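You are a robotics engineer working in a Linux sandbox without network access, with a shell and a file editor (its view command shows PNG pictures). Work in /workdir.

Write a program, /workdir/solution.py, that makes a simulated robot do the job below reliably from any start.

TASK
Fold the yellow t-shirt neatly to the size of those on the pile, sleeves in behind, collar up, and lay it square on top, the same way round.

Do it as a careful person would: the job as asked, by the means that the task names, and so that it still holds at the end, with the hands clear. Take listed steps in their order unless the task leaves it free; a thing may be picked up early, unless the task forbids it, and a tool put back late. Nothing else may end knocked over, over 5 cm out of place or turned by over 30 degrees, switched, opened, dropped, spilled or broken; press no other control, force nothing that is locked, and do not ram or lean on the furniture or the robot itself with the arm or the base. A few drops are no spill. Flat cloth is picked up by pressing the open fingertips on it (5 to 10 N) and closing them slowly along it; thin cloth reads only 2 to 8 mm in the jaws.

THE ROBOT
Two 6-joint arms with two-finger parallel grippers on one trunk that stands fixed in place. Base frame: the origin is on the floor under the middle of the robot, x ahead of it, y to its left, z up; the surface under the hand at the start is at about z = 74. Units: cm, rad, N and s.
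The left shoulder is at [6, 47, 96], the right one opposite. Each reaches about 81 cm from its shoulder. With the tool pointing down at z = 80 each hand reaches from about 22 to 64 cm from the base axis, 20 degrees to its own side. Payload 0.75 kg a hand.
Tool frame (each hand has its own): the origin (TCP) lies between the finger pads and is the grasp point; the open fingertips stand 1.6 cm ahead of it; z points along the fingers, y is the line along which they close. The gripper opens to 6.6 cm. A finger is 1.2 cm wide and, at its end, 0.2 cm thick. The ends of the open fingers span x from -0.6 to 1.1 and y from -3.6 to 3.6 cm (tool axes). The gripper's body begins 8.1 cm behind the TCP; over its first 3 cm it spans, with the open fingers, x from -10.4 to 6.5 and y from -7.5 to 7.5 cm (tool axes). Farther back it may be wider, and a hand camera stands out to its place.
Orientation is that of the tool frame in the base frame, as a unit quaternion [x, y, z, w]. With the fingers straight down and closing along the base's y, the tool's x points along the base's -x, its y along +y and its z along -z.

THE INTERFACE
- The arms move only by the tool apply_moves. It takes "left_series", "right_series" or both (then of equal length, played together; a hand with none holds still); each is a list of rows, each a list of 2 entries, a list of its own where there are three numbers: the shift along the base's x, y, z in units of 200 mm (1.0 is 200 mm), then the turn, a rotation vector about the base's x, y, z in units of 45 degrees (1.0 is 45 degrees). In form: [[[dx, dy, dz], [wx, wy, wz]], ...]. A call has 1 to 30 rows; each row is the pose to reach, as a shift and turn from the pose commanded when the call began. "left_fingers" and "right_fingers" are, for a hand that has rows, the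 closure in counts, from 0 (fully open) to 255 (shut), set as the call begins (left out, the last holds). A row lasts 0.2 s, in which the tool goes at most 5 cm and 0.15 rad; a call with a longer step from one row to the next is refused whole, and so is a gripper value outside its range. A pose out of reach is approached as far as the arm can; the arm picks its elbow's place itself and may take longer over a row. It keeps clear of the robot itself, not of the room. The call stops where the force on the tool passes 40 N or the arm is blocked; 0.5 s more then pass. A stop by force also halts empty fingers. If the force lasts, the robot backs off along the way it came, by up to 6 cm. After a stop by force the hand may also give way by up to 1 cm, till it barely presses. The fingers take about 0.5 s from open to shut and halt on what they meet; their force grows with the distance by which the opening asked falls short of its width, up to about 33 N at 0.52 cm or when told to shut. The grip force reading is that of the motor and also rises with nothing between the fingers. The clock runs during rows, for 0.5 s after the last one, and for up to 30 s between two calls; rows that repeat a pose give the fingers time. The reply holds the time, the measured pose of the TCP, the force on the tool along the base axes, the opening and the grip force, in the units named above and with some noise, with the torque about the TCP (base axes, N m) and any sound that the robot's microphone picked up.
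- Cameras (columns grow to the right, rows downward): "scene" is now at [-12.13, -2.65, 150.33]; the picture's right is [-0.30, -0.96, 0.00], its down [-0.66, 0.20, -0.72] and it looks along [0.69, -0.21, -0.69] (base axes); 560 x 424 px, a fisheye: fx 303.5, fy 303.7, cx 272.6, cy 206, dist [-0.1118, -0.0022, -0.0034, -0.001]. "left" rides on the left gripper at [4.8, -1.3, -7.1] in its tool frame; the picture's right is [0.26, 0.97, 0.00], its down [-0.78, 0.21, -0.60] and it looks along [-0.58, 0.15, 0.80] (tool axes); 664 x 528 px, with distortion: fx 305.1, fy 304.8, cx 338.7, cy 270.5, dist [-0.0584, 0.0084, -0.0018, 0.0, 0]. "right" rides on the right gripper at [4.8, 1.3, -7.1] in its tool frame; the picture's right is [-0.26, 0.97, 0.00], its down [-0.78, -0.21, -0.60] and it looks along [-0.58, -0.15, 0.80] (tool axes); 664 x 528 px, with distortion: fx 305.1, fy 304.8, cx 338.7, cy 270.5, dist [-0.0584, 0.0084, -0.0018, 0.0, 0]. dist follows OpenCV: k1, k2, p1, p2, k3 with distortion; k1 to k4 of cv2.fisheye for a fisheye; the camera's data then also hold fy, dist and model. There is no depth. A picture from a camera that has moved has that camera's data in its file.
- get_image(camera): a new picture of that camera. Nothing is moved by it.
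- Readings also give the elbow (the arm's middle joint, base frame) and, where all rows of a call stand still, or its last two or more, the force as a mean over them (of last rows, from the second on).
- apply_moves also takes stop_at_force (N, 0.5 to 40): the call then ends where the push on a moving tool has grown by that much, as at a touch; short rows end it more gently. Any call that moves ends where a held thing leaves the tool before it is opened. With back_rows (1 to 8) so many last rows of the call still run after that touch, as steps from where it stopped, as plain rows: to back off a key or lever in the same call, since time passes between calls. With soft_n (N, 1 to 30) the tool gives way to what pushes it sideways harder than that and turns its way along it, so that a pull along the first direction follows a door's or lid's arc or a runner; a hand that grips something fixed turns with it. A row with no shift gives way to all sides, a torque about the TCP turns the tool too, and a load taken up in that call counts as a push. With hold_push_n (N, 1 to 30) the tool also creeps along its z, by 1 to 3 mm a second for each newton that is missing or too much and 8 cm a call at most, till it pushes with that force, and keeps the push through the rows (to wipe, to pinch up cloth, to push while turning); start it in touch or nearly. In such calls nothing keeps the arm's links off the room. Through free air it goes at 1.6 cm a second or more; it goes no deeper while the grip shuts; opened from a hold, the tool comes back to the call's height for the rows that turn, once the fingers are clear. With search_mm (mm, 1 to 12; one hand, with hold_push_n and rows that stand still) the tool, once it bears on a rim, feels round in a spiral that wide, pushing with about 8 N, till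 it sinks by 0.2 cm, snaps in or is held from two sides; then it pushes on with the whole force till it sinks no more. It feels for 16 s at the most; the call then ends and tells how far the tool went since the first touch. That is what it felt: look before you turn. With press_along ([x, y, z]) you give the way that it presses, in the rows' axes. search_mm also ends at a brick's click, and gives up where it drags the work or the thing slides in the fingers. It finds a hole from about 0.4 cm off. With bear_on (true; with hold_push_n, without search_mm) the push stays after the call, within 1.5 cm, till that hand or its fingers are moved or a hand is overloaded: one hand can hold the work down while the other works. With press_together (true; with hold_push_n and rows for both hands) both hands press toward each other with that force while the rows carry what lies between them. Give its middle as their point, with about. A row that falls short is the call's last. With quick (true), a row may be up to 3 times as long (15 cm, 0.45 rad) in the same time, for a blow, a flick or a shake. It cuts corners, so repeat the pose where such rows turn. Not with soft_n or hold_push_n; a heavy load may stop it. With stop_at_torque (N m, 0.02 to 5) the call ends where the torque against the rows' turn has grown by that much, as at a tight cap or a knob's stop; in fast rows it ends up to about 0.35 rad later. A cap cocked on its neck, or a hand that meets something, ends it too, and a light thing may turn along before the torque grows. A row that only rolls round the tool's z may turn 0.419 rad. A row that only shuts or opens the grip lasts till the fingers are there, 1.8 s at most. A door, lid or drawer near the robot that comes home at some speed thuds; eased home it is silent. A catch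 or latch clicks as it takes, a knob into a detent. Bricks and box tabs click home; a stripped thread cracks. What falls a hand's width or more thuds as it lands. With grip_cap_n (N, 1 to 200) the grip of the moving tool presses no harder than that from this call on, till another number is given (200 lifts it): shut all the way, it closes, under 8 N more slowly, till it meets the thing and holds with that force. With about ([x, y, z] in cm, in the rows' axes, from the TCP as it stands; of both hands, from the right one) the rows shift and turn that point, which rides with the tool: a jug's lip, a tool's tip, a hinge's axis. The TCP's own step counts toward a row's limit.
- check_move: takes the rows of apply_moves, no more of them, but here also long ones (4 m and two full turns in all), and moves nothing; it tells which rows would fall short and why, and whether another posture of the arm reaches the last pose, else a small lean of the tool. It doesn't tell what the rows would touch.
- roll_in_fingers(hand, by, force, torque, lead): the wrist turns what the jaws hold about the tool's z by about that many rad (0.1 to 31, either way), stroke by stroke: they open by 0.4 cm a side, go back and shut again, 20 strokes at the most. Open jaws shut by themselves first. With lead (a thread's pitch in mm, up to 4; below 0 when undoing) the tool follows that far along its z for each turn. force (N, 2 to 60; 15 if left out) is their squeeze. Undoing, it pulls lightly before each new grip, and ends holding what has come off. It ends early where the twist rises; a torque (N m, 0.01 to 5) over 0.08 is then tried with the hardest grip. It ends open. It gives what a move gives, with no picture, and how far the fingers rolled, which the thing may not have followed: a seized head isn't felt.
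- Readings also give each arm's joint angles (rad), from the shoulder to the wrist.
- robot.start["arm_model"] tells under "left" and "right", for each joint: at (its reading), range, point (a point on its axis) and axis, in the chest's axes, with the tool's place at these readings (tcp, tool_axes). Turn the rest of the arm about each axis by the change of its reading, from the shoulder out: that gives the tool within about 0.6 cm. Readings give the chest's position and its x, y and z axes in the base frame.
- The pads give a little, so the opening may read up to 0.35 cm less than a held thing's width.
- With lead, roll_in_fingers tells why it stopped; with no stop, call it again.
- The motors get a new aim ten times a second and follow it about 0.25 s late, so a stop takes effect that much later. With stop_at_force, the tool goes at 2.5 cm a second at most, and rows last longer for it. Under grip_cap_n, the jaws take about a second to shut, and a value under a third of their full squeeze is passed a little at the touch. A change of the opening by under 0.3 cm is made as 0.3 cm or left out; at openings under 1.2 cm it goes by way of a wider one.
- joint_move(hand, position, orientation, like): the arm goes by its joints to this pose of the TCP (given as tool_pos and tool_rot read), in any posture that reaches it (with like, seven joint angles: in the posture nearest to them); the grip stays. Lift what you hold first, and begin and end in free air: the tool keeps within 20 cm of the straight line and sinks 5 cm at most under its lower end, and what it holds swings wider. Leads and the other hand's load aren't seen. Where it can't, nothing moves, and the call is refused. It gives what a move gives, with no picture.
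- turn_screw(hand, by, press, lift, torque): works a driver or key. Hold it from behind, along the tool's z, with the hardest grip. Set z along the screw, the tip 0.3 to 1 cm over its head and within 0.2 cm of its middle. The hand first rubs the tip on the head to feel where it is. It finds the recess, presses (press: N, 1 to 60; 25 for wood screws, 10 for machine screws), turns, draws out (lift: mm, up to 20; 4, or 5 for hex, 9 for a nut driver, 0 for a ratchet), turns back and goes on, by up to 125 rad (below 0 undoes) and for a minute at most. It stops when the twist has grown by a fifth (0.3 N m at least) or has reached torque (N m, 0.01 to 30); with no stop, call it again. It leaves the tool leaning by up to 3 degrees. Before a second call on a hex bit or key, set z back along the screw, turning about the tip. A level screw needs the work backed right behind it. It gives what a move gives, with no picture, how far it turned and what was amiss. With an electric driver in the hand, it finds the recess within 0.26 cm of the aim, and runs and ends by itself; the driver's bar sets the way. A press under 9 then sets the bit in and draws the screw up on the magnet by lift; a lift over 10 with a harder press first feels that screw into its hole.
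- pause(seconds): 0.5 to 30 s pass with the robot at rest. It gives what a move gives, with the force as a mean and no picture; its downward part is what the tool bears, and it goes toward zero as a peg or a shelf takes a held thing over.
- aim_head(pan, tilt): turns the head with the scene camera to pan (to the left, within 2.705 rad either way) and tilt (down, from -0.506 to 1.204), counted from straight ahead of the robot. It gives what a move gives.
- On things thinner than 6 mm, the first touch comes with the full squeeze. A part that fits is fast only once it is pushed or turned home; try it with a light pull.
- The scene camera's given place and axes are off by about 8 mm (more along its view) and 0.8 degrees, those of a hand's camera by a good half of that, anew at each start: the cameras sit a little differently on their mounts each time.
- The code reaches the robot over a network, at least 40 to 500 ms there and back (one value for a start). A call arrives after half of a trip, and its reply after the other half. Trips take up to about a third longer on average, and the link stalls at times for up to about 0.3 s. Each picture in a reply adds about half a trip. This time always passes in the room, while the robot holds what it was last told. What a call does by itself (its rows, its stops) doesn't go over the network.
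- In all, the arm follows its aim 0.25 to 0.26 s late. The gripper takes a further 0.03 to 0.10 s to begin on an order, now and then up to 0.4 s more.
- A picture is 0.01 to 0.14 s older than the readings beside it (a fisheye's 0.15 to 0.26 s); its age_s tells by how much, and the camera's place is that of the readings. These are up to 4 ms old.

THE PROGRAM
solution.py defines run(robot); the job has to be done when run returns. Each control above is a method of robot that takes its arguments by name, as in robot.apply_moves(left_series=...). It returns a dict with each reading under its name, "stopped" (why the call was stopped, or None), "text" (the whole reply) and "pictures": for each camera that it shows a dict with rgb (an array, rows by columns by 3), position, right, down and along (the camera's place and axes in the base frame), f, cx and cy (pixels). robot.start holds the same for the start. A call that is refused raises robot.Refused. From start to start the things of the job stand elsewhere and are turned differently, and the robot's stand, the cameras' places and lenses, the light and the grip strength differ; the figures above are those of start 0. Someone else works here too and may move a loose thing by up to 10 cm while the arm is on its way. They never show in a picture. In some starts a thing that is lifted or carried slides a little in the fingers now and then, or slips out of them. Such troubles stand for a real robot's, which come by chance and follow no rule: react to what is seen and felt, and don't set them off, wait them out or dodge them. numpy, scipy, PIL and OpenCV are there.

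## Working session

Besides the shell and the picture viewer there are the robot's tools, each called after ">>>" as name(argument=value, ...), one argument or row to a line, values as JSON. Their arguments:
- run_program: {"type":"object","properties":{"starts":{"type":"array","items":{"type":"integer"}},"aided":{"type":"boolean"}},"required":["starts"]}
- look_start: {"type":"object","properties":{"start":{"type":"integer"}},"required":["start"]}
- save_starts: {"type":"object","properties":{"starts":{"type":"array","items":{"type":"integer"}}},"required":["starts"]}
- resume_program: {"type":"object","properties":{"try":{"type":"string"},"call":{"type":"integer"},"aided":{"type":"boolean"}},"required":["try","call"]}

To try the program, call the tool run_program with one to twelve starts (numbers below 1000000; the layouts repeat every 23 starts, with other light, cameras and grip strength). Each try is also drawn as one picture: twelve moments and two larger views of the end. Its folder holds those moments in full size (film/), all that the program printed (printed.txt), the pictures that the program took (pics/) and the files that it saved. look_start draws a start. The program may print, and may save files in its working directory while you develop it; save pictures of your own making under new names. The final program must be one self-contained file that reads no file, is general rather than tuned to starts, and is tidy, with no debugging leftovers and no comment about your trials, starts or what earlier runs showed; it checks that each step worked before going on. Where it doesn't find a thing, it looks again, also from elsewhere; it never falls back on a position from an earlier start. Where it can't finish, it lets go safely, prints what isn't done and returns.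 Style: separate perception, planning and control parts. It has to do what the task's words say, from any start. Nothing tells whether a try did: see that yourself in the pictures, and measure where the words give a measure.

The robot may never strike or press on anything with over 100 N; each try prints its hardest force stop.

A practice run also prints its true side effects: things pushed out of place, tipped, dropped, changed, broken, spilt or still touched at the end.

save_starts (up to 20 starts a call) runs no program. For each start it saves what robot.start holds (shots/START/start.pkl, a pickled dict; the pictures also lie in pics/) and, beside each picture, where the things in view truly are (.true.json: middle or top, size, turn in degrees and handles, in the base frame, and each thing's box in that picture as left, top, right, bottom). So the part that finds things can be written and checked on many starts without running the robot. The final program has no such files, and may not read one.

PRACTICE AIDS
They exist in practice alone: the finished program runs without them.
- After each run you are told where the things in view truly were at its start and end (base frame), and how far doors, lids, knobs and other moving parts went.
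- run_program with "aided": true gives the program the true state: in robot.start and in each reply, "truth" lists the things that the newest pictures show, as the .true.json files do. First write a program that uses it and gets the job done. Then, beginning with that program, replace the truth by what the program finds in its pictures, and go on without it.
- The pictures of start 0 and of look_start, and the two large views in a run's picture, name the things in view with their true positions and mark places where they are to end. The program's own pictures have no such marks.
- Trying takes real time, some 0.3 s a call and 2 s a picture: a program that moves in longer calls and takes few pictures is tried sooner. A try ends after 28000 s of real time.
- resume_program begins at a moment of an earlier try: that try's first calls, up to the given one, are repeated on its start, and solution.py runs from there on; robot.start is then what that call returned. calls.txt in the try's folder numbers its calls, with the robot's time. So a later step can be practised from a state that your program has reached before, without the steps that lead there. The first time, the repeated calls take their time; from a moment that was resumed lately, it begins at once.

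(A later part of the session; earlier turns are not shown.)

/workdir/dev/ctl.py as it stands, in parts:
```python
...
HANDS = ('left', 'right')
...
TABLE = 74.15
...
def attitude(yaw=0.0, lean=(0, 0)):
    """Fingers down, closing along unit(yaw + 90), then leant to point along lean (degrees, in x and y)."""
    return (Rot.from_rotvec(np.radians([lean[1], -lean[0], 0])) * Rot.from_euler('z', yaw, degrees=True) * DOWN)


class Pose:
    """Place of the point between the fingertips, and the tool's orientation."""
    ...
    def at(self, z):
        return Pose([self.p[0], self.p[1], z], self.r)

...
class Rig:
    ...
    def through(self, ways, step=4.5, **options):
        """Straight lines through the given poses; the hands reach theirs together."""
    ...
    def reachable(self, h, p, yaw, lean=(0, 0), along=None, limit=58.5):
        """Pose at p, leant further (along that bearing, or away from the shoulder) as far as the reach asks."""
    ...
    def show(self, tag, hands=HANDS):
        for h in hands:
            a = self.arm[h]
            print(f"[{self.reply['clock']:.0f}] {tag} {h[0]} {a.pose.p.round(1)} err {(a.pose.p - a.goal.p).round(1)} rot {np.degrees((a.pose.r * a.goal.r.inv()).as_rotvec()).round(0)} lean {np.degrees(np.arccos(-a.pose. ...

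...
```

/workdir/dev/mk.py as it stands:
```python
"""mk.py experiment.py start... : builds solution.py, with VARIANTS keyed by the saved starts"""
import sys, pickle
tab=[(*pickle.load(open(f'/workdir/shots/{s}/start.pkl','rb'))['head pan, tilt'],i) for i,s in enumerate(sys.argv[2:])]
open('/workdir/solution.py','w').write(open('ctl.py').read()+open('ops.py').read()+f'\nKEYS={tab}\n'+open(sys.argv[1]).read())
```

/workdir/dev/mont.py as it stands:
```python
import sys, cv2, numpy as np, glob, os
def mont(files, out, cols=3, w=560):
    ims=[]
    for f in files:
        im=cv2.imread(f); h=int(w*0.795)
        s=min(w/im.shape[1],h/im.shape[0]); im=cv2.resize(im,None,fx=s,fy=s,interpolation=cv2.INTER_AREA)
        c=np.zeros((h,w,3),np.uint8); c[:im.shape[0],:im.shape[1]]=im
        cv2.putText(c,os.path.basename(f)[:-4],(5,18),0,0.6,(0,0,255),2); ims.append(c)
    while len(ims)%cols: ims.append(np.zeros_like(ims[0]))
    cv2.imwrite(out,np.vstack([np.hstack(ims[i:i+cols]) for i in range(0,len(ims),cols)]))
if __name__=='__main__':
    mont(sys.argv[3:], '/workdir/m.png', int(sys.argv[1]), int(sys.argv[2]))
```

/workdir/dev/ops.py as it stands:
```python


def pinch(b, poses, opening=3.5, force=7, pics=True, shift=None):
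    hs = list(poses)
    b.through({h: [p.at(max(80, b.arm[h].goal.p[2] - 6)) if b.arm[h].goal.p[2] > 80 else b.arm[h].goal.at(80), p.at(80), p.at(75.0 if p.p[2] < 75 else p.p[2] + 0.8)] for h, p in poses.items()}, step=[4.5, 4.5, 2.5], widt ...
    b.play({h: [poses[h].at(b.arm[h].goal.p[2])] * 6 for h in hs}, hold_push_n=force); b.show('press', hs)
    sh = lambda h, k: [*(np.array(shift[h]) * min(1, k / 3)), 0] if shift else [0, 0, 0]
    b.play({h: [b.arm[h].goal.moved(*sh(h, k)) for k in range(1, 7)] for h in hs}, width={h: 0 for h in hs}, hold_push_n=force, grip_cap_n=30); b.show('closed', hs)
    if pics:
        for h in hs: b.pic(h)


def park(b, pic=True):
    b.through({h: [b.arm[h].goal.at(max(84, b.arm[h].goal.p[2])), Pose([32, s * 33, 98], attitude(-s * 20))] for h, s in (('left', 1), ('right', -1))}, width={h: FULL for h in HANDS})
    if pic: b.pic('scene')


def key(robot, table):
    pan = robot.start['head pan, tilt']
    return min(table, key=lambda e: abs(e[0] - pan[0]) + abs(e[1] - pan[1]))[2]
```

>>> save_starts(
  starts=[38,61,84,107,130,153,176,199,222,245,268],
)

```text
shots/38: start.pkl, pics/000_scene.true.json, pics/000_right.true.json, pics/000_left.true.json
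shots/61: start.pkl, pics/000_scene.true.json, pics/000_right.true.json, pics/000_left.true.json
shots/84: start.pkl, pics/000_scene.true.json, pics/000_right.true.json, pics/000_left.true.json
shots/107: start.pkl, pics/000_scene.true.json, pics/000_right.true.json, pics/000_left.true.json
shots/130: start.pkl, pics/000_scene.true.json, pics/000_right.true.json, pics/000_left.true.json
shots/153: start.pkl, pics/000_scene.true.json, pics/000_right.true.json, pics/000_left.true.json
shots/176: start.pkl, pics/000_scene.true.json, pics/000_right.true.json, pics/000_left.true.json
shots/199: start.pkl, pics/000_scene.true.json, pics/000_right.true.json, pics/000_left.true.json
shots/222: start.pkl, pics/000_scene.true.json, pics/000_right.true.json, pics/000_left.true.json
shots/245: start.pkl, pics/000_scene.true.json, pics/000_right.true.json, pics/000_left.true.json
shots/268: start.pkl, pics/000_scene.true.json, pics/000_right.true.json, pics/000_left.true.json
```

```bash
cd /workdir/dev; python3 mk.py e4.py 15 38 61 84 107 130; grep KEYS= ../solution.py
```

```text
KEYS=[(0.033, 1.201, 0), (-0.391, 1.143, 1), (-0.396, 0.93, 2), (0.161, 0.763, 3), (0.045, 1.176, 4), (-0.124, 0.791, 5)]
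```

>>> run_program(
  starts=[15,38,61,84,107,130],
  aided=true,
)

```text
start 15: the program ran to its end; ended at 43 s after 37 calls; force stops 0; side effects: none; picture: runs/009_start15/film.png
truly, at the start (base frame, cm): yellow t-shirt middle [40.6, -1.0, 74.2], its own corners (two of the hem, then the upper outer ends) [[20.1, -16.1, 74.2], [20.1, 14.1, 74.3], [50.7, 22.0, 74.3], [50.7, -24.0, 74.3]], the middle of its top edge [58.6, -1.0, 74.2], 100% lying open; folded yellow t-shirt middle [34.6, -37.1, 77.0], turned -109.0 degrees; folded yellow t-shirt middle [34.6, -38.0, 75.0], turned -111.0 degrees
truly, at the end (base frame, cm): yellow t-shirt middle [41.3, -2.5, 74.2], its own corners (two of the hem, then the upper outer ends) [[19.8, -15.7, 74.2], [21.9, 13.7, 74.2], [53.0, 19.7, 74.2], [49.6, -26.1, 74.2]], the middle of its top edge [59.3, -3.8, 74.2], 100% lying open; folded yellow t-shirt middle [34.6, -37.1, 77.0], turned -109.0 degrees; folded yellow t-shirt middle [34.6, -38.0, 75.0], turned -111.0 degrees
variant 0
[3] above l [52.   8.5 95.1] err [-1.6  0.5 20.1] rot [ 0.  1. -0.] lean 10 Fz 0.4 w 3.5 
[3] above r [24.2  5.6 95.3] err [ 1.1 -2.4 20.3] rot [-0. -2.  0.] lean 8 Fz 0.6 w 3.5 
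[4] press l [52.   8.7 91.3] err [0. 0. 0.] rot [ 2.  3. -0.] lean 8 Fz 1.7 w 3.5 
[4] press r [24.2  5.7 94.9] err [0. 0. 0.] rot [-0. -2.  0.] lean 9 Fz -0.9 w 3.5 
[6] closed l [52.3  8.6 90.3] err [0. 0. 0.] rot [-0. -0.  0.] lean 11 Fz 1.5 w 0.0 
[6] closed r [23.8  5.5 91.2] err [0. 0. 0.] rot [-2.  1. -1.] lean 12 Fz -0.2 w 0.0 
[10] up l [53.6 -5.8 88.9] err [ 0.   0.2 -0.3] rot [-0.  0.  1.] lean 40 Fz -1.8 w 0.0 
[10] up r [23.1 -0.2 84.4] err [-0.  -0.2  1.3] rot [ 1. -0.  1.] lean 10 Fz -1.4 w 0.0 
   TRUTH [40.6, -1.0, 74.2] [[20.1, -16.1, 74.2], [20.1, 14.1, 74.3], [50.7, 22.0, 74.3], [50.7, -24.0, 74.3]] [58.6, -1.0, 74.2] 74.8 1.0
[14] down l [53.6  8.3 76.3] err [-0.   0.3  1.4] rot [-1. -1. -0.] lean 10 Fz 0.9 w 0.0 
[14] down r [22.8  7.9 75.1] err [-0.3 -0.1  0.2] rot [ 1. -0. -0.] lean 10 Fz 1.5 w 0.0 
   TRUTH [40.6, -0.9, 74.2] [[20.2, -16.1, 74.2], [20.1, 14.1, 74.2], [50.6, 22.1, 74.2], [50.9, -23.8, 74.2]] [58.5, -0.7, 74.2] 74.8 1.0
[25] above r [53.  -9.7 91. ] err [-0.6  0.3 16. ] rot [-0.  1.  1.] lean 6 Fz -0.9 w 3.5 
[25] above l [24.4 -6.6 93.6] err [ 1.3  3.4 18.6] rot [-1. -3. -2.] lean 7 Fz -0.2 w 3.5 
[26] press r [ 52.6 -10.   84.1] err [0. 0. 0.] rot [-2.  3.  1.] lean 4 Fz -0.4 w 3.5 
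[26] press l [24.1 -6.9 89.9] err [0. 0. 0.] rot [ 1. -2. -1.] lean 8 Fz 0.2 w 3.5 
[28] closed r [53.  -9.9 83.7] err [0. 0. 0.] rot [ 0. -1. -1.] lean 8 Fz -0.5 w 0.0 
[28] closed l [23.8 -6.9 88.5] err [0. 0. 0.] rot [ 0. -0. -0.] lean 10 Fz 0.5 w 0.0 
[32] up l [23.1 -1.9 84.3] err [-0.   0.1  1.1] rot [-1. -0. -0.] lean 10 Fz -0.8 w 0.0 
[32] up r [53.8  4.3 88.9] err [ 0.2  0.3 -0.3] rot [ 0. -0. -0.] lean 35 Fz -0.8 w 0.0 
   TRUTH [40.6, -0.9, 74.2] [[20.2, -16.1, 74.2], [20.1, 14.1, 74.2], [50.6, 22.1, 74.2], [50.9, -23.8, 74.2]] [58.5, -0.7, 74.2] 74.8 1.0
[36] down l [22.9 -9.4 75.2] err [-0.2  0.6  0.3] rot [-0. -0. -0.] lean 10 Fz 1.3 w 0.0 
[36] down r [ 53.4 -10.4  75.9] err [-0.2 -0.4  1. ] rot [ 1. -0.  0.] lean 6 Fz 1.6 w 0.0 
   TRUTH [41.4, -2.6, 74.2] [[20.0, -16.4, 74.2], [21.9, 13.7, 74.2], [53.0, 19.7, 74.2], [50.0, -26.1, 74.2]] [59.3, -3.8, 74.2] 74.7 1.0

start 38: the program ran to its end; ended at 44 s after 37 calls; force stops 0; side effects: none; picture: runs/009_start38/film.png
truly, at the start (base frame, cm): yellow t-shirt middle [40.6, -1.0, 74.2], its own corners (two of the hem, then the upper outer ends) [[20.1, -16.1, 74.2], [20.1, 14.1, 74.3], [50.7, 22.0, 74.3], [50.7, -24.0, 74.3]], the middle of its top edge [58.6, -1.0, 74.2], 100% lying open; folded yellow t-shirt middle [34.6, -37.1, 77.0], turned -109.0 degrees; folded yellow t-shirt middle [34.6, -38.0, 75.0], turned -111.0 degrees
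truly, at the end (base frame, cm): yellow t-shirt middle [40.7, -0.4, 74.5], its own corners (two of the hem, then the upper outer ends) [[21.3, -4.9, 74.2], [20.7, 11.8, 74.2], [50.8, 19.4, 74.2], [51.7, -1.9, 74.1]], the middle of its top edge [58.0, -3.6, 74.2], 76% lying open; folded yellow t-shirt middle [34.6, -37.1, 77.0], turned -109.0 degrees; folded yellow t-shirt middle [34.6, -38.0, 75.0], turned -111.0 degrees
variant 1
[4] above l [53.1  8.2 91.3] err [-0.5  0.2 16.3] rot [0. 1. 0.] lean 10 Fz 0.4 w 4.99 
[4] above r [22.8  7.5 89.6] err [-0.3 -0.5 14.6] rot [-1. -0. -0.] lean 10 Fz 0.6 w 4.99 
[5] press l [53.1  8.3 88.1] err [0. 0. 0.] rot [ 2.  2. -0.] lean 9 Fz -1.2 w 4.99 
[5] press r [22.7  7.4 85. ] err [0. 0. 0.] rot [-1.  0. -0.] lean 10 Fz 1.0 w 4.99 
[7] closed l [53.3  8.3 87.4] err [0. 0. 0.] rot [-0. -0. -0.] lean 11 Fz 0.0 w 0.0 
[7] closed r [22.4  7.1 82. ] err [0. 0. 0.] rot [-1.  0. -0.] lean 11 Fz -2.3 w 0.0 
[11] up l [53.9 -6.9 89.7] err [ 0.3  0.1 -0.4] rot [0. 0. 1.] lean 42 Fz -3.2 w 0.0 
[11] up r [23.2 -2.5 87.5] err [0.1 0.5 1.3] rot [ 1. -0.  0.] lean 10 Fz -0.7 w 0.0 
   TRUTH [40.6, -1.0, 74.2] [[20.1, -16.1, 74.2], [20.1, 14.1, 74.3], [50.7, 22.0, 74.3], [50.7, -24.0, 74.3]] [58.6, -1.0, 74.2] 74.8 1.0
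[15] down l [53.3  8.4 76.3] err [-0.3  0.4  1.3] rot [-1. -1.  0.] lean 10 Fz 1.1 w 0.0 
[15] down r [22.7  7.6 75.2] err [-0.4 -0.4  0.2] rot [ 0. -0.  0.] lean 10 Fz 1.8 w 0.0 
   TRUTH [40.6, -1.0, 74.2] [[20.1, -16.1, 74.2], [20.1, 14.1, 74.3], [50.7, 22.0, 74.3], [50.8, -24.0, 74.3]] [58.5, -0.9, 74.2] 74.8 1.0
[25] above r [52.8 -9.9 90.5] err [-0.8  0.1 15.5] rot [-0.  1.  1.] lean 6 Fz -1.3 w 4.99 
[25] above l [24.3 -6.6 92.3] err [ 1.2  3.4 17.3] rot [ 0. -2. -2.] lean 8 Fz -1.3 w 4.99 
[27] press r [53.6 -9.8 74.3] err [0. 0. 0.] rot [ 1. -1. -0.] lean 8 Fz 9.6 w 5.01 
[27] press l [22.6 -9.4 74.2] err [0. 0. 0.] rot [-1. -1.  0.] lean 9 Fz 8.0 w 5.02 
[28] closed r [53.8 -9.9 74.2] err [0. 0. 0.] rot [-0. -0. -0.] lean 7 Fz 8.1 w 0.38 
[28] closed l [22.4 -9.5 74.1] err [0. 0. 0.] rot [-1. -0.  0.] lean 10 Fz 6.1 w 0.42 
[32] up l [22.9  1.1 85. ] err [-0.2  0.1 -1.2] rot [ 1.  1. -0.] lean 11 Fz -0.9 w 0.43 
[32] up r [53.1  5.1 87.2] err [-0.5  0.1 -2.9] rot [-2.  2.  0.] lean 35 Fz -2.7 w 0.37 
   TRUTH [41.0, 5.0, 79.0] [[21.4, -0.1, 79.8], [20.1, 10.6, 74.3], [49.6, 20.5, 74.1], [53.1, 1.3, 76.2]] [58.6, 5.2, 80.9] 89.1 0.42
[36] down l [22.9 -9.3 75. ] err [-0.2  0.7  0. ] rot [-0. -0. -0.] lean 10 Fz 1.8 w 0.43 
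[36] down r [ 53.4 -10.5  75.9] err [-0.2 -0.5  0.9] rot [ 1. -0.  0.] lean 6 Fz 1.2 w 0.37 
   TRUTH [40.8, -0.7, 74.5] [[21.6, -6.3, 74.2], [20.2, 10.9, 74.2], [50.8, 19.4, 74.2], [51.8, -1.8, 74.1]] [58.1, -3.0, 74.2] 76.3 0.77

start 61: the program ran to its end; ended at 41 s after 37 calls; force stops 0; side effects: none; picture: runs/009_start61/film.png
truly, at the start (base frame, cm): yellow t-shirt middle [40.6, -1.0, 74.2], its own corners (two of the hem, then the upper outer ends) [[20.1, -16.1, 74.2], [20.1, 14.1, 74.3], [50.7, 22.0, 74.3], [50.7, -24.0, 74.3]], the middle of its top edge [58.6, -1.0, 74.2], 100% lying open; folded yellow t-shirt middle [34.6, -37.1, 77.0], turned -109.0 degrees; folded yellow t-shirt middle [34.6, -38.0, 75.0], turned -111.0 degrees
truly, at the end (base frame, cm): yellow t-shirt middle [41.1, -2.1, 74.2], its own corners (two of the hem, then the upper outer ends) [[20.0, -16.2, 74.2], [21.3, 13.8, 74.2], [52.2, 20.4, 74.2], [50.2, -25.5, 74.2]], the middle of its top edge [59.0, -2.9, 74.2], 100% lying open; folded yellow t-shirt middle [34.6, -37.1, 77.0], turned -109.0 degrees; folded yellow t-shirt middle [34.6, -38.0, 75.0], turned -111.0 degrees
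variant 2
[3] above l [ 47.8   8.1 100.2] err [-5.8  0.1 25.2] rot [-0.  3. -0.] lean 8 Fz -0.8 w 2.46 
[3] above r [ 24.1   3.3 100.9] err [ 1.  -4.7 25.9] rot [ 0. -3.  0.] lean 7 Fz -0.4 w 2.5 
[4] press l [47.8  8.2 99.9] err [0. 0. 0.] rot [0. 3. 0.] lean 8 Fz 0.7 w 2.46 
[4] press r [23.8  3.7 93.7] err [0. 0. 0.] rot [-3. -1.  0.] lean 10 Fz 0.5 w 2.5 
[6] closed l [48.2  8.2 96.6] err [0. 0. 0.] rot [ 2.  1. -0.] lean 10 Fz 3.5 w 0.0 
[6] closed r [23.5  3.9 92.5] err [0. 0. 0.] rot [ 0. -0. -0.] lean 10 Fz 1.0 w 0.0 
[10] up l [53.3 -5.6 89.1] err [-0.3  0.4 -0. ] rot [-0.  0.  1.] lean 39 Fz -2.2 w 0.0 
[10] up r [22.8 -0.2 84.2] err [-0.3 -0.2  1. ] rot [ 1. -0.  0.] lean 10 Fz -1.8 w 0.0 
   TRUTH [40.6, -1.0, 74.2] [[20.1, -16.1, 74.2], [20.1, 14.1, 74.3], [50.7, 22.0, 74.3], [50.7, -24.0, 74.3]] [58.6, -1.0, 74.2] 74.8 1.0
[14] down l [53.5  8.  76.1] err [-0.1  0.   1.2] rot [-1. -1. -0.] lean 10 Fz 0.9 w 0.0 
[14] down r [23.   7.8 75.2] err [-0.1 -0.2  0.3] rot [ 1. -0.  1.] lean 10 Fz 0.3 w 0.0 
   TRUTH [40.6, -0.9, 74.2] [[20.2, -16.1, 74.2], [20.1, 14.1, 74.2], [50.6, 22.1, 74.3], [50.8, -23.9, 74.3]] [58.5, -0.8, 74.2] 74.8 1.0
[23] above r [52.9 -9.7 93. ] err [-0.7  0.3 18. ] rot [2. 0. 1.] lean 7 Fz -0.7 w 2.5 
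[23] above l [24.6 -6.6 93.7] err [ 1.5  3.4 18.7] rot [-1. -3. -1.] lean 7 Fz 0.6 w 2.46 
[24] press r [52.9 -9.6 92.6] err [0. 0. 0.] rot [1. 1. 1.] lean 7 Fz -1.5 w 2.5 
[24] press l [24.4 -6.9 89.8] err [0. 0. 0.] rot [ 1. -2. -1.] lean 8 Fz 0.4 w 2.46 
[25] closed r [52.8 -9.8 92.5] err [0. 0. 0.] rot [-0.  0.  0.] lean 7 Fz 0.5 w 0.0 
[25] closed l [24.1 -6.9 89.8] err [0. 0. 0.] rot [ 0. -0. -1.] lean 10 Fz 0.9 w 0.0 
[29] up l [23.3 -1.9 84.3] err [0.2 0.1 1.2] rot [-1. -0.  0.] lean 10 Fz -0.7 w 0.0 
[29] up r [53.4  4.  87.2] err [-0.2  0.  -2. ] rot [-1.  1. -0.] lean 33 Fz -3.3 w 0.0 
   TRUTH [40.6, -0.9, 74.2] [[20.2, -16.1, 74.2], [20.1, 14.1, 74.2], [50.6, 22.1, 74.3], [50.8, -23.9, 74.3]] [58.5, -0.8, 74.2] 74.8 1.0
[33] down l [22.8 -9.5 75. ] err [-0.3  0.5  0. ] rot [-0. -0.  0.] lean 10 Fz 1.0 w 0.0 
[33] down r [ 53.4 -10.2  76.4] err [-0.2 -0.2  1.4] rot [ 1. -1. -0.] lean 7 Fz 1.5 w 0.0 
   TRUTH [41.1, -2.1, 74.2] [[20.0, -16.2, 74.2], [21.3, 13.8, 74.2], [52.2, 20.4, 74.2], [50.2, -25.5, 74.2]] [59.0, -2.9, 74.2] 74.7 1.0

start 84: the program ran to its end; ended at 39 s after 37 calls; force stops 0; side effects: none; picture: runs/009_start84/film.png
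truly, at the start (base frame, cm): yellow t-shirt middle [40.6, -1.0, 74.2], its own corners (two of the hem, then the upper outer ends) [[20.1, -16.1, 74.2], [20.1, 14.1, 74.3], [50.7, 22.0, 74.3], [50.7, -24.0, 74.3]], the middle of its top edge [58.6, -1.0, 74.2], 100% lying open; folded yellow t-shirt middle [34.6, -37.1, 77.0], turned -109.0 degrees; folded yellow t-shirt middle [34.6, -38.0, 75.0], turned -111.0 degrees
truly, at the end (base frame, cm): yellow t-shirt middle [40.0, -2.9, 74.6], its own corners (two of the hem, then the upper outer ends) [[20.2, -15.3, 74.2], [23.2, 5.6, 76.1], [42.6, 3.1, 76.9], [50.8, -22.5, 74.2]], the middle of its top edge [57.8, 0.8, 74.2], 75% lying open; folded yellow t-shirt middle [34.6, -37.1, 77.0], turned -109.0 degrees; folded yellow t-shirt middle [34.6, -38.0, 75.0], turned -111.0 degrees
variant 3
[4] above l [46.9 17.6 92.8] err [-0.   0.  17.8] rot [-0.  1.  0.] lean 1 Fz -1.8 w 2.52 
[4] above r [23.5 10.  95.5] err [ 0.4 -2.4 20.5] rot [-1.  2. -6.] lean 8 Fz -0.6 w 2.52 
[7] press l [47.1 17.7 74.2] err [0. 0. 0.] rot [-1. -1. -0.] lean 1 Fz 13.7 w 2.52 
[7] press r [22.9 12.3 74.1] err [0. 0. 0.] rot [1. 0. 1.] lean 10 Fz 10.4 w 2.52 
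[9] closed l [47.  17.9 74.2] err [0. 0. 0.] rot [ 0. -0. -0.] lean 0 Fz 9.4 w 0.22 
[9] closed r [22.9 12.2 74.1] err [0. 0. 0.] rot [0. 0. 0.] lean 9 Fz 10.5 w 0.22 
[11] mid l [46.4  8.4 81.5] err [-0.5  0.4 -1.9] rot [ 2.  1. -0.] lean 9 Fz -0.4 w 0.22 
[11] mid r [22.6  7.3 76.9] err [-0.5 -0.7 -1.9] rot [-2.  0. -0.] lean 15 Fz -2.0 w 0.22 
   TRUTH [39.9, -1.2, 75.0] [[20.2, -15.3, 74.2], [20.8, 7.5, 75.0], [43.1, 11.8, 78.9], [50.8, -22.5, 74.2]] [57.8, 0.9, 74.2] 82.8 0.86
[14] end l [46.9 -1.4 75.4] err [0.  0.2 0.1] rot [ 1. -0.  0.] lean 20 Fz 1.5 w 0.22 
[14] end r [23.2  3.4 76.5] err [ 0.1 -0.1  1.2] rot [-0. -0. -0.] lean 35 Fz 1.9 w 0.22 
   TRUTH [40.0, -3.1, 74.6] [[20.2, -15.3, 74.2], [23.2, 5.6, 76.1], [42.5, 0.8, 76.6], [50.8, -22.5, 74.2]] [57.8, 0.8, 74.2] 79.0 0.74
[23] above r [ 46.7 -19.7  91.5] err [-0.2 -0.1 16.5] rot [-1.  0.  0.] lean 1 Fz -1.6 w 2.5 
[23] above l [ 22.5 -14.2  91.6] err [-0.6  0.3 16.6] rot [1. 1. 0.] lean 14 Fz -0.7 w 2.48 
[24] press r [ 46.9 -19.6  87.6] err [0. 0. 0.] rot [-0.  0.  0.] lean 1 Fz 1.5 w 2.5 
[24] press l [ 22.4 -13.9  87.7] err [0. 0. 0.] rot [4. 2. 0.] lean 11 Fz 0.5 w 2.48 
[25] closed r [ 46.8 -19.4  86. ] err [0. 0. 0.] rot [ 0. -0.  0.] lean 0 Fz 2.0 w 0.0 
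[25] closed l [ 22.4 -14.2  87.4] err [0. 0. 0.] rot [-1. -0. -0.] lean 16 Fz -2.1 w 0.0 
[28] mid l [ 22.9 -10.   79.1] err [-0.2 -0.   0.3] rot [-1. -0.  0.] lean 18 Fz -1.6 w 0.0 
[28] mid r [ 46.5 -10.3  82.1] err [-0.4 -0.3 -1.3] rot [-1.  1.  0.] lean 11 Fz 1.0 w 0.0 
   TRUTH [40.0, -3.1, 74.6] [[20.2, -15.3, 74.2], [23.2, 5.6, 76.1], [42.5, 0.8, 76.6], [50.8, -22.5, 74.2]] [57.8, 0.8, 74.2] 79.0 0.74
[31] end l [23.1 -5.4 76.3] err [0.  0.1 0.9] rot [ 0. -0.  0.] lean 35 Fz 0.3 w 0.0 
[31] end r [47.  -0.4 75.4] err [ 0.1 -0.   0. ] rot [-1. -0. -0.] lean 17 Fz 2.3 w 0.0 
   TRUTH [40.0, -2.9, 74.6] [[20.2, -15.3, 74.2], [23.2, 5.6, 76.1], [42.6, 3.1, 76.9], [50.8, -22.5, 74.2]] [57.8, 0.8, 74.2] 78.1 0.75

start 107: the program ran to its end; ended at 42 s after 37 calls; force stops 0; side effects: none; picture: runs/009_start107/film.png
truly, at the start (base frame, cm): yellow t-shirt middle [40.6, -1.0, 74.2], its own corners (two of the hem, then the upper outer ends) [[20.1, -16.1, 74.2], [20.1, 14.1, 74.3], [50.7, 22.0, 74.3], [50.7, -24.0, 74.3]], the middle of its top edge [58.6, -1.0, 74.2], 100% lying open; folded yellow t-shirt middle [34.6, -37.1, 77.0], turned -109.0 degrees; folded yellow t-shirt middle [34.6, -38.0, 75.0], turned -111.0 degrees
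truly, at the end (base frame, cm): yellow t-shirt middle [39.9, -0.3, 75.0], its own corners (two of the hem, then the upper outer ends) [[20.2, -5.7, 74.8], [23.2, 5.3, 75.7], [44.1, 1.8, 76.4], [46.1, -2.2, 77.1]], the middle of its top edge [57.4, 1.1, 74.2], 47% lying open; folded yellow t-shirt middle [34.6, -37.1, 77.0], turned -109.0 degrees; folded yellow t-shirt middle [34.6, -38.0, 75.0], turned -111.0 degrees
variant 4
[5] above l [46.6 17.9 79.6] err [-0.3  0.3  4.6] rot [-0.  1.  0.] lean 1 Fz 1.8 w 3.5 
[5] above r [22.7 11.6 80.2] err [-0.4 -0.4  5.2] rot [-1.  1.  0.] lean 7 Fz 1.0 w 3.5 
[7] press l [46.9 17.8 74.2] err [0. 0. 0.] rot [-0.  0.  0.] lean 0 Fz 12.4 w 3.5 
[7] press r [23.1 12.1 74.1] err [0. 0. 0.] rot [0. 0. 0.] lean 8 Fz 10.8 w 3.5 
[9] closed l [47.  17.8 74.2] err [0. 0. 0.] rot [-0. -0. -0.] lean 0 Fz 9.1 w 0.28 
[9] closed r [23.1 12.1 74.1] err [0. 0. 0.] rot [0. 0. 1.] lean 8 Fz 8.5 w 0.4 
[11] mid l [46.5  8.3 81.3] err [-0.4  0.3 -2. ] rot [ 2.  1. -0.] lean 9 Fz -0.8 w 0.25 
[11] mid r [22.8  7.2 75.8] err [-0.3 -0.8 -2.4] rot [-2.  1. -1.] lean 15 Fz -2.9 w 0.4 
   TRUTH [39.5, -1.1, 75.0] [[19.9, -15.1, 74.2], [21.6, 8.8, 74.9], [43.4, 12.0, 79.1], [50.1, -22.3, 74.3]] [57.2, 1.0, 74.2] 82.6 0.85
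[14] end l [46.8 -1.5 75.1] err [-0.1  0.1 -0.2] rot [ 1. -1.  0.] lean 20 Fz 2.1 w 0.25 
[14] end r [23.1  4.2 76.2] err [-0.   0.1  0.8] rot [-0. -0. -0.] lean 35 Fz 0.4 w 0.4 
   TRUTH [39.6, -2.7, 74.7] [[19.9, -15.1, 74.2], [22.9, 5.6, 75.6], [43.5, 0.8, 77.3], [50.2, -22.0, 74.2]] [57.1, 1.3, 74.2] 79.2 0.73
[24] above r [ 46.7 -19.7  91.8] err [-0.2 -0.1 16.8] rot [-1.  0.  0.] lean 1 Fz -1.4 w 3.47 
[24] above l [ 23.1 -13.4  91.5] err [-0.   0.5 16.5] rot [0. 2. 1.] lean 13 Fz 1.0 w 3.5 
[26] press r [ 46.8 -19.4  74.2] err [0. 0. 0.] rot [ 1. -1.  1.] lean 1 Fz 13.8 w 3.47 
[26] press l [ 23.  -14.1  74.5] err [0. 0. 0.] rot [-0.  0. -0.] lean 13 Fz 12.9 w 3.5 
[28] closed r [ 46.8 -19.6  74.2] err [0. 0. 0.] rot [-0.  0. -0.] lean 0 Fz 9.2 w 0.28 
[28] closed l [ 23.  -14.   74.5] err [0. 0. 0.] rot [-0.  0.  1.] lean 13 Fz 8.9 w 0.0 
[30] mid l [22.7 -9.2 76.2] err [-0.4  0.8 -1.9] rot [ 2.  0. -1.] lean 15 Fz -1.7 w 0.0 
[30] mid r [ 46.5 -10.2  81.4] err [-0.4 -0.2 -1.8] rot [-1.  1.  1.] lean 11 Fz -0.5 w 0.25 
   TRUTH [39.8, -2.8, 75.3] [[20.0, -15.5, 75.4], [23.3, 5.3, 75.8], [44.0, -0.1, 77.3], [47.0, -13.4, 81.1]] [57.3, 0.0, 74.2] 82.5 0.6
[33] end l [23.  -6.2 76.1] err [-0.1 -0.1  0.7] rot [0. 0. 1.] lean 35 Fz 4.4 w 0.0 
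[33] end r [46.8 -0.6 75.3] err [-0.1 -0.2 -0. ] rot [-1. -0. -0.] lean 18 Fz 3.8 w 0.25 
   TRUTH [39.9, -0.3, 75.0] [[20.2, -5.7, 74.8], [23.2, 5.3, 75.7], [44.1, 1.8, 76.4], [46.1, -2.2, 77.1]] [57.4, 1.1, 74.2] 78.8 0.47

start 130: the program ran to its end; ended at 46 s after 37 calls; force stops 0; side effects: none; picture: runs/009_start130/film.png
truly, at the start (base frame, cm): yellow t-shirt middle [40.6, -1.0, 74.2], its own corners (two of the hem, then the upper outer ends) [[20.1, -16.1, 74.2], [20.1, 14.1, 74.3], [50.7, 22.0, 74.3], [50.7, -24.0, 74.3]], the middle of its top edge [58.6, -1.0, 74.2], 100% lying open; folded yellow t-shirt middle [34.6, -37.1, 77.0], turned -109.0 degrees; folded yellow t-shirt middle [34.6, -38.0, 75.0], turned -111.0 degrees
truly, at the end (base frame, cm): yellow t-shirt middle [40.7, 1.2, 74.5], its own corners (two of the hem, then the upper outer ends) [[20.4, -9.0, 74.7], [20.5, 13.9, 74.3], [50.3, 21.2, 74.1], [46.5, -1.0, 75.8]], the middle of its top edge [58.7, -1.1, 74.2], 82% lying open; folded yellow t-shirt middle [34.6, -37.1, 77.0], turned -109.0 degrees; folded yellow t-shirt middle [34.6, -38.0, 75.0], turned -111.0 degrees
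variant 5
[5] above l [48.8 18.7 79.5] err [-0.3  0.2  4.5] rot [-0.  1. -0.] lean 1 Fz 1.6 w 2.51 
[5] above r [22.8 12.4 80.5] err [-0.3 -0.1  5.5] rot [-0.  1.  0.] lean 10 Fz 2.3 w 2.53 
[7] press l [49.3 18.5 74.2] err [0. 0. 0.] rot [-0. -0.  0.] lean 0 Fz 14.1 w 2.51 
[7] press r [23.  12.6 74.2] err [0. 0. 0.] rot [0. 0. 0.] lean 10 Fz 9.9 w 2.53 
[9] closed l [49.2 18.6 74.2] err [0. 0. 0.] rot [-0. -0. -0.] lean 0 Fz 8.6 w 0.0 
[9] closed r [23.1 12.7 74.2] err [0. 0. 0.] rot [ 0. -0.  0.] lean 10 Fz 8.7 w 0.0 
[12] mid l [48.7  8.2 82.3] err [-0.4  0.2 -1.9] rot [ 2.  1. -0.] lean 8 Fz -0.1 w 0.0 
[12] mid r [22.7  7.4 76.6] err [-0.4 -0.6 -2.2] rot [-2.  1. -1.] lean 15 Fz -2.9 w 0.0 
   TRUTH [40.7, -0.8, 74.2] [[20.3, -15.8, 74.2], [20.3, 14.1, 74.2], [50.2, 21.5, 74.1], [50.7, -23.8, 74.2]] [58.6, -0.8, 74.2] 75.3 1.0
[15] end l [48.9 -2.2 75.2] err [-0.2  0.3 -0.2] rot [ 1. -0.  0.] lean 25 Fz 2.6 w 0.0 
[15] end r [23.1  3.8 76.5] err [0.  0.2 1.1] rot [-1. -0. -0.] lean 34 Fz 1.3 w 0.0 
   TRUTH [40.7, -0.8, 74.2] [[20.3, -15.8, 74.2], [20.3, 14.1, 74.2], [50.2, 21.5, 74.1], [50.7, -23.8, 74.2]] [58.6, -0.8, 74.2] 75.3 1.0
[26] above r [ 49.1 -20.6  91.8] err [-0.  -0.1 16.8] rot [-1. -0.  0.] lean 1 Fz -0.8 w 2.55 
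[26] above l [ 23.3 -13.2  93.1] err [ 0.2  1.3 18.1] rot [1. 3. 2.] lean 13 Fz 0.2 w 2.55 
[28] press r [ 49.  -20.3  74.2] err [0. 0. 0.] rot [ 0. -0.  0.] lean 1 Fz 12.5 w 2.53 
[28] press l [ 23.  -14.5  74.6] err [0. 0. 0.] rot [-1.  0. -0.] lean 16 Fz 13.7 w 2.55 
[30] closed r [ 49.  -20.4  74.1] err [0. 0. 0.] rot [ 0. -0.  0.] lean 0 Fz 9.8 w 0.12 
[30] closed l [ 23.1 -14.2  74.7] err [0. 0. 0.] rot [0. 0. 1.] lean 15 Fz 9.5 w 0.0 
[33] mid l [22.5 -9.5 76.6] err [-0.6  0.5 -2.2] rot [ 2.  1. -1.] lean 15 Fz -1.9 w 0.0 
[33] mid r [ 48.7 -10.2  82.4] err [-0.4 -0.2 -1.9] rot [-1.  2.  0.] lean 8 Fz -0.2 w 0.12 
   TRUTH [40.7, -0.5, 74.8] [[20.6, -16.2, 74.7], [20.5, 13.9, 74.3], [50.3, 21.2, 74.1], [46.6, -12.4, 81.3]] [58.7, -1.1, 74.2] 83.8 0.96
[36] end l [23.3 -5.8 76.4] err [ 0.2 -0.2  1. ] rot [ 0. -0. -0.] lean 35 Fz 1.4 w 0.0 
[36] end r [48.9  0.4 75.2] err [-0.2 -0.1 -0.1] rot [-1. -1. -0.] lean 22 Fz 2.1 w 0.12 
   TRUTH [40.7, 1.2, 74.5] [[20.4, -9.0, 74.7], [20.5, 13.9, 74.3], [50.3, 21.2, 74.1], [46.5, -1.0, 75.8]] [58.7, -1.1, 74.2] 78.0 0.82
```

```bash
cd /workdir/dev; cat > e5.py <<'EOF'
def short(t): return ' | '.join(l for l in t.split('\n') if not l.startswith(('left_', 'right_', 'chest', 'head', 'left joints', 'right joints')))
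def run(robot):
    b = Rig(robot)
    x0, y0 = 20.1, -1.0
    P = lambda u, w, z=TABLE: np.array([x0 + u, y0 + w, z])
    poses = {'left': b.reachable('left', P(33.5, 9), 0, along=0), 'right': Pose(P(3, 9), attitude(0, (-10, 0)))}
    orig = robot.apply_moves
    def spy(**k):
        c = robot.check_move(**{a: v for a, v in k.items() if 'series' in a}); print('CHECK', {a: v for a, v in c.items() if a != 'pictures'})
        r = orig(**k); print(len(k['left_series']), short(r['text']), [a for a in r if not a.startswith(('left_', 'right_'))]); return r
    class W: apply_moves = staticmethod(spy)
    b.robot = W
    b.through({h: [p.at(96), p.at(80), p.at(77)] for h, p in poses.items()}, step=[4.5, 4.5, 2.5], width={h: 3.5 for h in HANDS}); b.show('above')
    b.through({h: [p.at(77)] for h, p in poses.items()}); b.show('above')
EOF
python3 mk.py e5.py 15
```

```text
(no output)
```

>>> run_program(
  starts=[15],
  aided=true,
)

```text
start 15: the program ran to its end; ended at 4 s after 4 calls; force stops 0; side effects: none; picture: runs/010_start15/film.png
truly, at the start (base frame, cm): yellow t-shirt middle [40.6, -1.0, 74.2], its own corners (two of the hem, then the upper outer ends) [[20.1, -16.1, 74.2], [20.1, 14.1, 74.3], [50.7, 22.0, 74.3], [50.7, -24.0, 74.3]], the middle of its top edge [58.6, -1.0, 74.2], 100% lying open; folded yellow t-shirt middle [34.6, -37.1, 77.0], turned -109.0 degrees; folded yellow t-shirt middle [34.6, -38.0, 75.0], turned -111.0 degrees
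truly, at the end (base frame, cm): yellow t-shirt middle [40.6, -1.0, 74.2], its own corners (two of the hem, then the upper outer ends) [[20.1, -16.1, 74.2], [20.1, 14.1, 74.3], [50.7, 22.0, 74.3], [50.7, -24.0, 74.3]], the middle of its top edge [58.6, -1.0, 74.2], 100% lying open
ll short': 'row 6 (row 6: joint 3 at its end (1 is at the shoulder); short by 2.1 cm and 0.017 rad; another posture of the arm reaches the last pose)', 'right hand would fall short': 'row 6, 7 (row 6: the arm is stretched; short by 2.9 cm and 0.017 rad; another posture of the arm reaches the last pose)', 'truth': [{'name': 'yellow t-shirt', 'centre': [40.6, -1.0, 74.2], 'corners': [[50.7, 22.0, 74.3], [20.1, 14.1, 74.3], [20.1, -16.1, 74.2], [50.7, -24.0, 74.3]], 'top_z': 74.8, 'own_corners': [[20.1, -16.1, 74.2], [20.1, 14.1, 74.3], [50.7, 22.0, 74.3], [50.7, -24.0, 74.3]], 'lies_open': 1.0, 'neck': [58.6, -1.0, 74.2]}, {'name': 'folded yellow t-shirt', 'centre': [34.6, -37.1, 77.0], 'size': [18.0, 19.9, 2.0], 'yaw': -109.0, 'tilt': 0, 'foot_top_z': [76.0, 78.1]}, {'name': 'folded yellow t-shirt', 'centre': [34.6, -38.0, 75.0], 'size': [18.0, 19.9, 2.0], 'yaw': -111.0, 'tilt': 0, 'foot_top_z': [73.7, 76.2]}]}
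13 clock: 2.1 | left hand out of reach, approached as far as the arm can: row 6 (row 6: the arm is stretched; short by 2.3 cm and 0.017 rad) | right hand out of reach, approached as far as the arm can: row 6 (row 6: the arm is stretched; short by 3.3 cm and 0.017 rad) ['stopped', 'text', 'clock', 'left hand out of reach, approached as far as the arm can', 'right hand out of reach, approached as far as the arm can', "left joints allow a turn about the tool's z of", "right joints allow a turn about the tool's z of", 'chest position', 'chest axes', 'head pan, tilt', 'truth', 'pictures']
[2] above l [51.6  8.7 95.9] err [-2.   0.7 18.9] rot [-0.  1.  0.] lean 10 Fz -0.5 w 3.5 
[2] above r [24.4  5.2 96.1] err [ 1.3 -2.8 19.1] rot [-0. -1. -0.] lean 9 Fz -0.4 w 3.5 
CHECK {'stopped': None, 'text': 'every row is in reach', 'every row is in reach': '', 'truth': [{'name': 'yellow t-shirt', 'centre': [40.6, -1.0, 74.2], 'corners': [[50.7, 22.0, 74.3], [20.1, 14.1, 74.3], [20.1, -16.1, 74.2], [50.7, -24.0, 74.3]], 'top_z': 74.8, 'own_corners': [[20.1, -16.1, 74.2], [20.1, 14.1, 74.3], [50.7, 22.0, 74.3], [50.7, -24.0, 74.3]], 'lies_open': 1.0, 'neck': [58.6, -1.0, 74.2]}]}
4 clock: 4.0 ['stopped', 'text', 'clock', "left joints allow a turn about the tool's z of", "right joints allow a turn about the tool's z of", 'chest position', 'chest axes', 'head pan, tilt', 'truth', 'pictures']
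[4] above l [53.   8.7 76.9] err [-0.6  0.7 -0.1] rot [ 1.  1. -1.] lean 10 Fz 1.7 w 3.5 
[4] above r [22.6  7.2 77. ] err [-0.5 -0.8 -0. ] rot [-1.  0. -0.] lean 10 Fz 0.9 w 3.5
```

```bash
cd /workdir/runs; python3 ../dev/mont.py 4 480 $(ls 009_start38/pics/*.png | tail -n 11) $(ls 009_start107/pics/*.png | tail -n 1)
```

```text
(no output)
```

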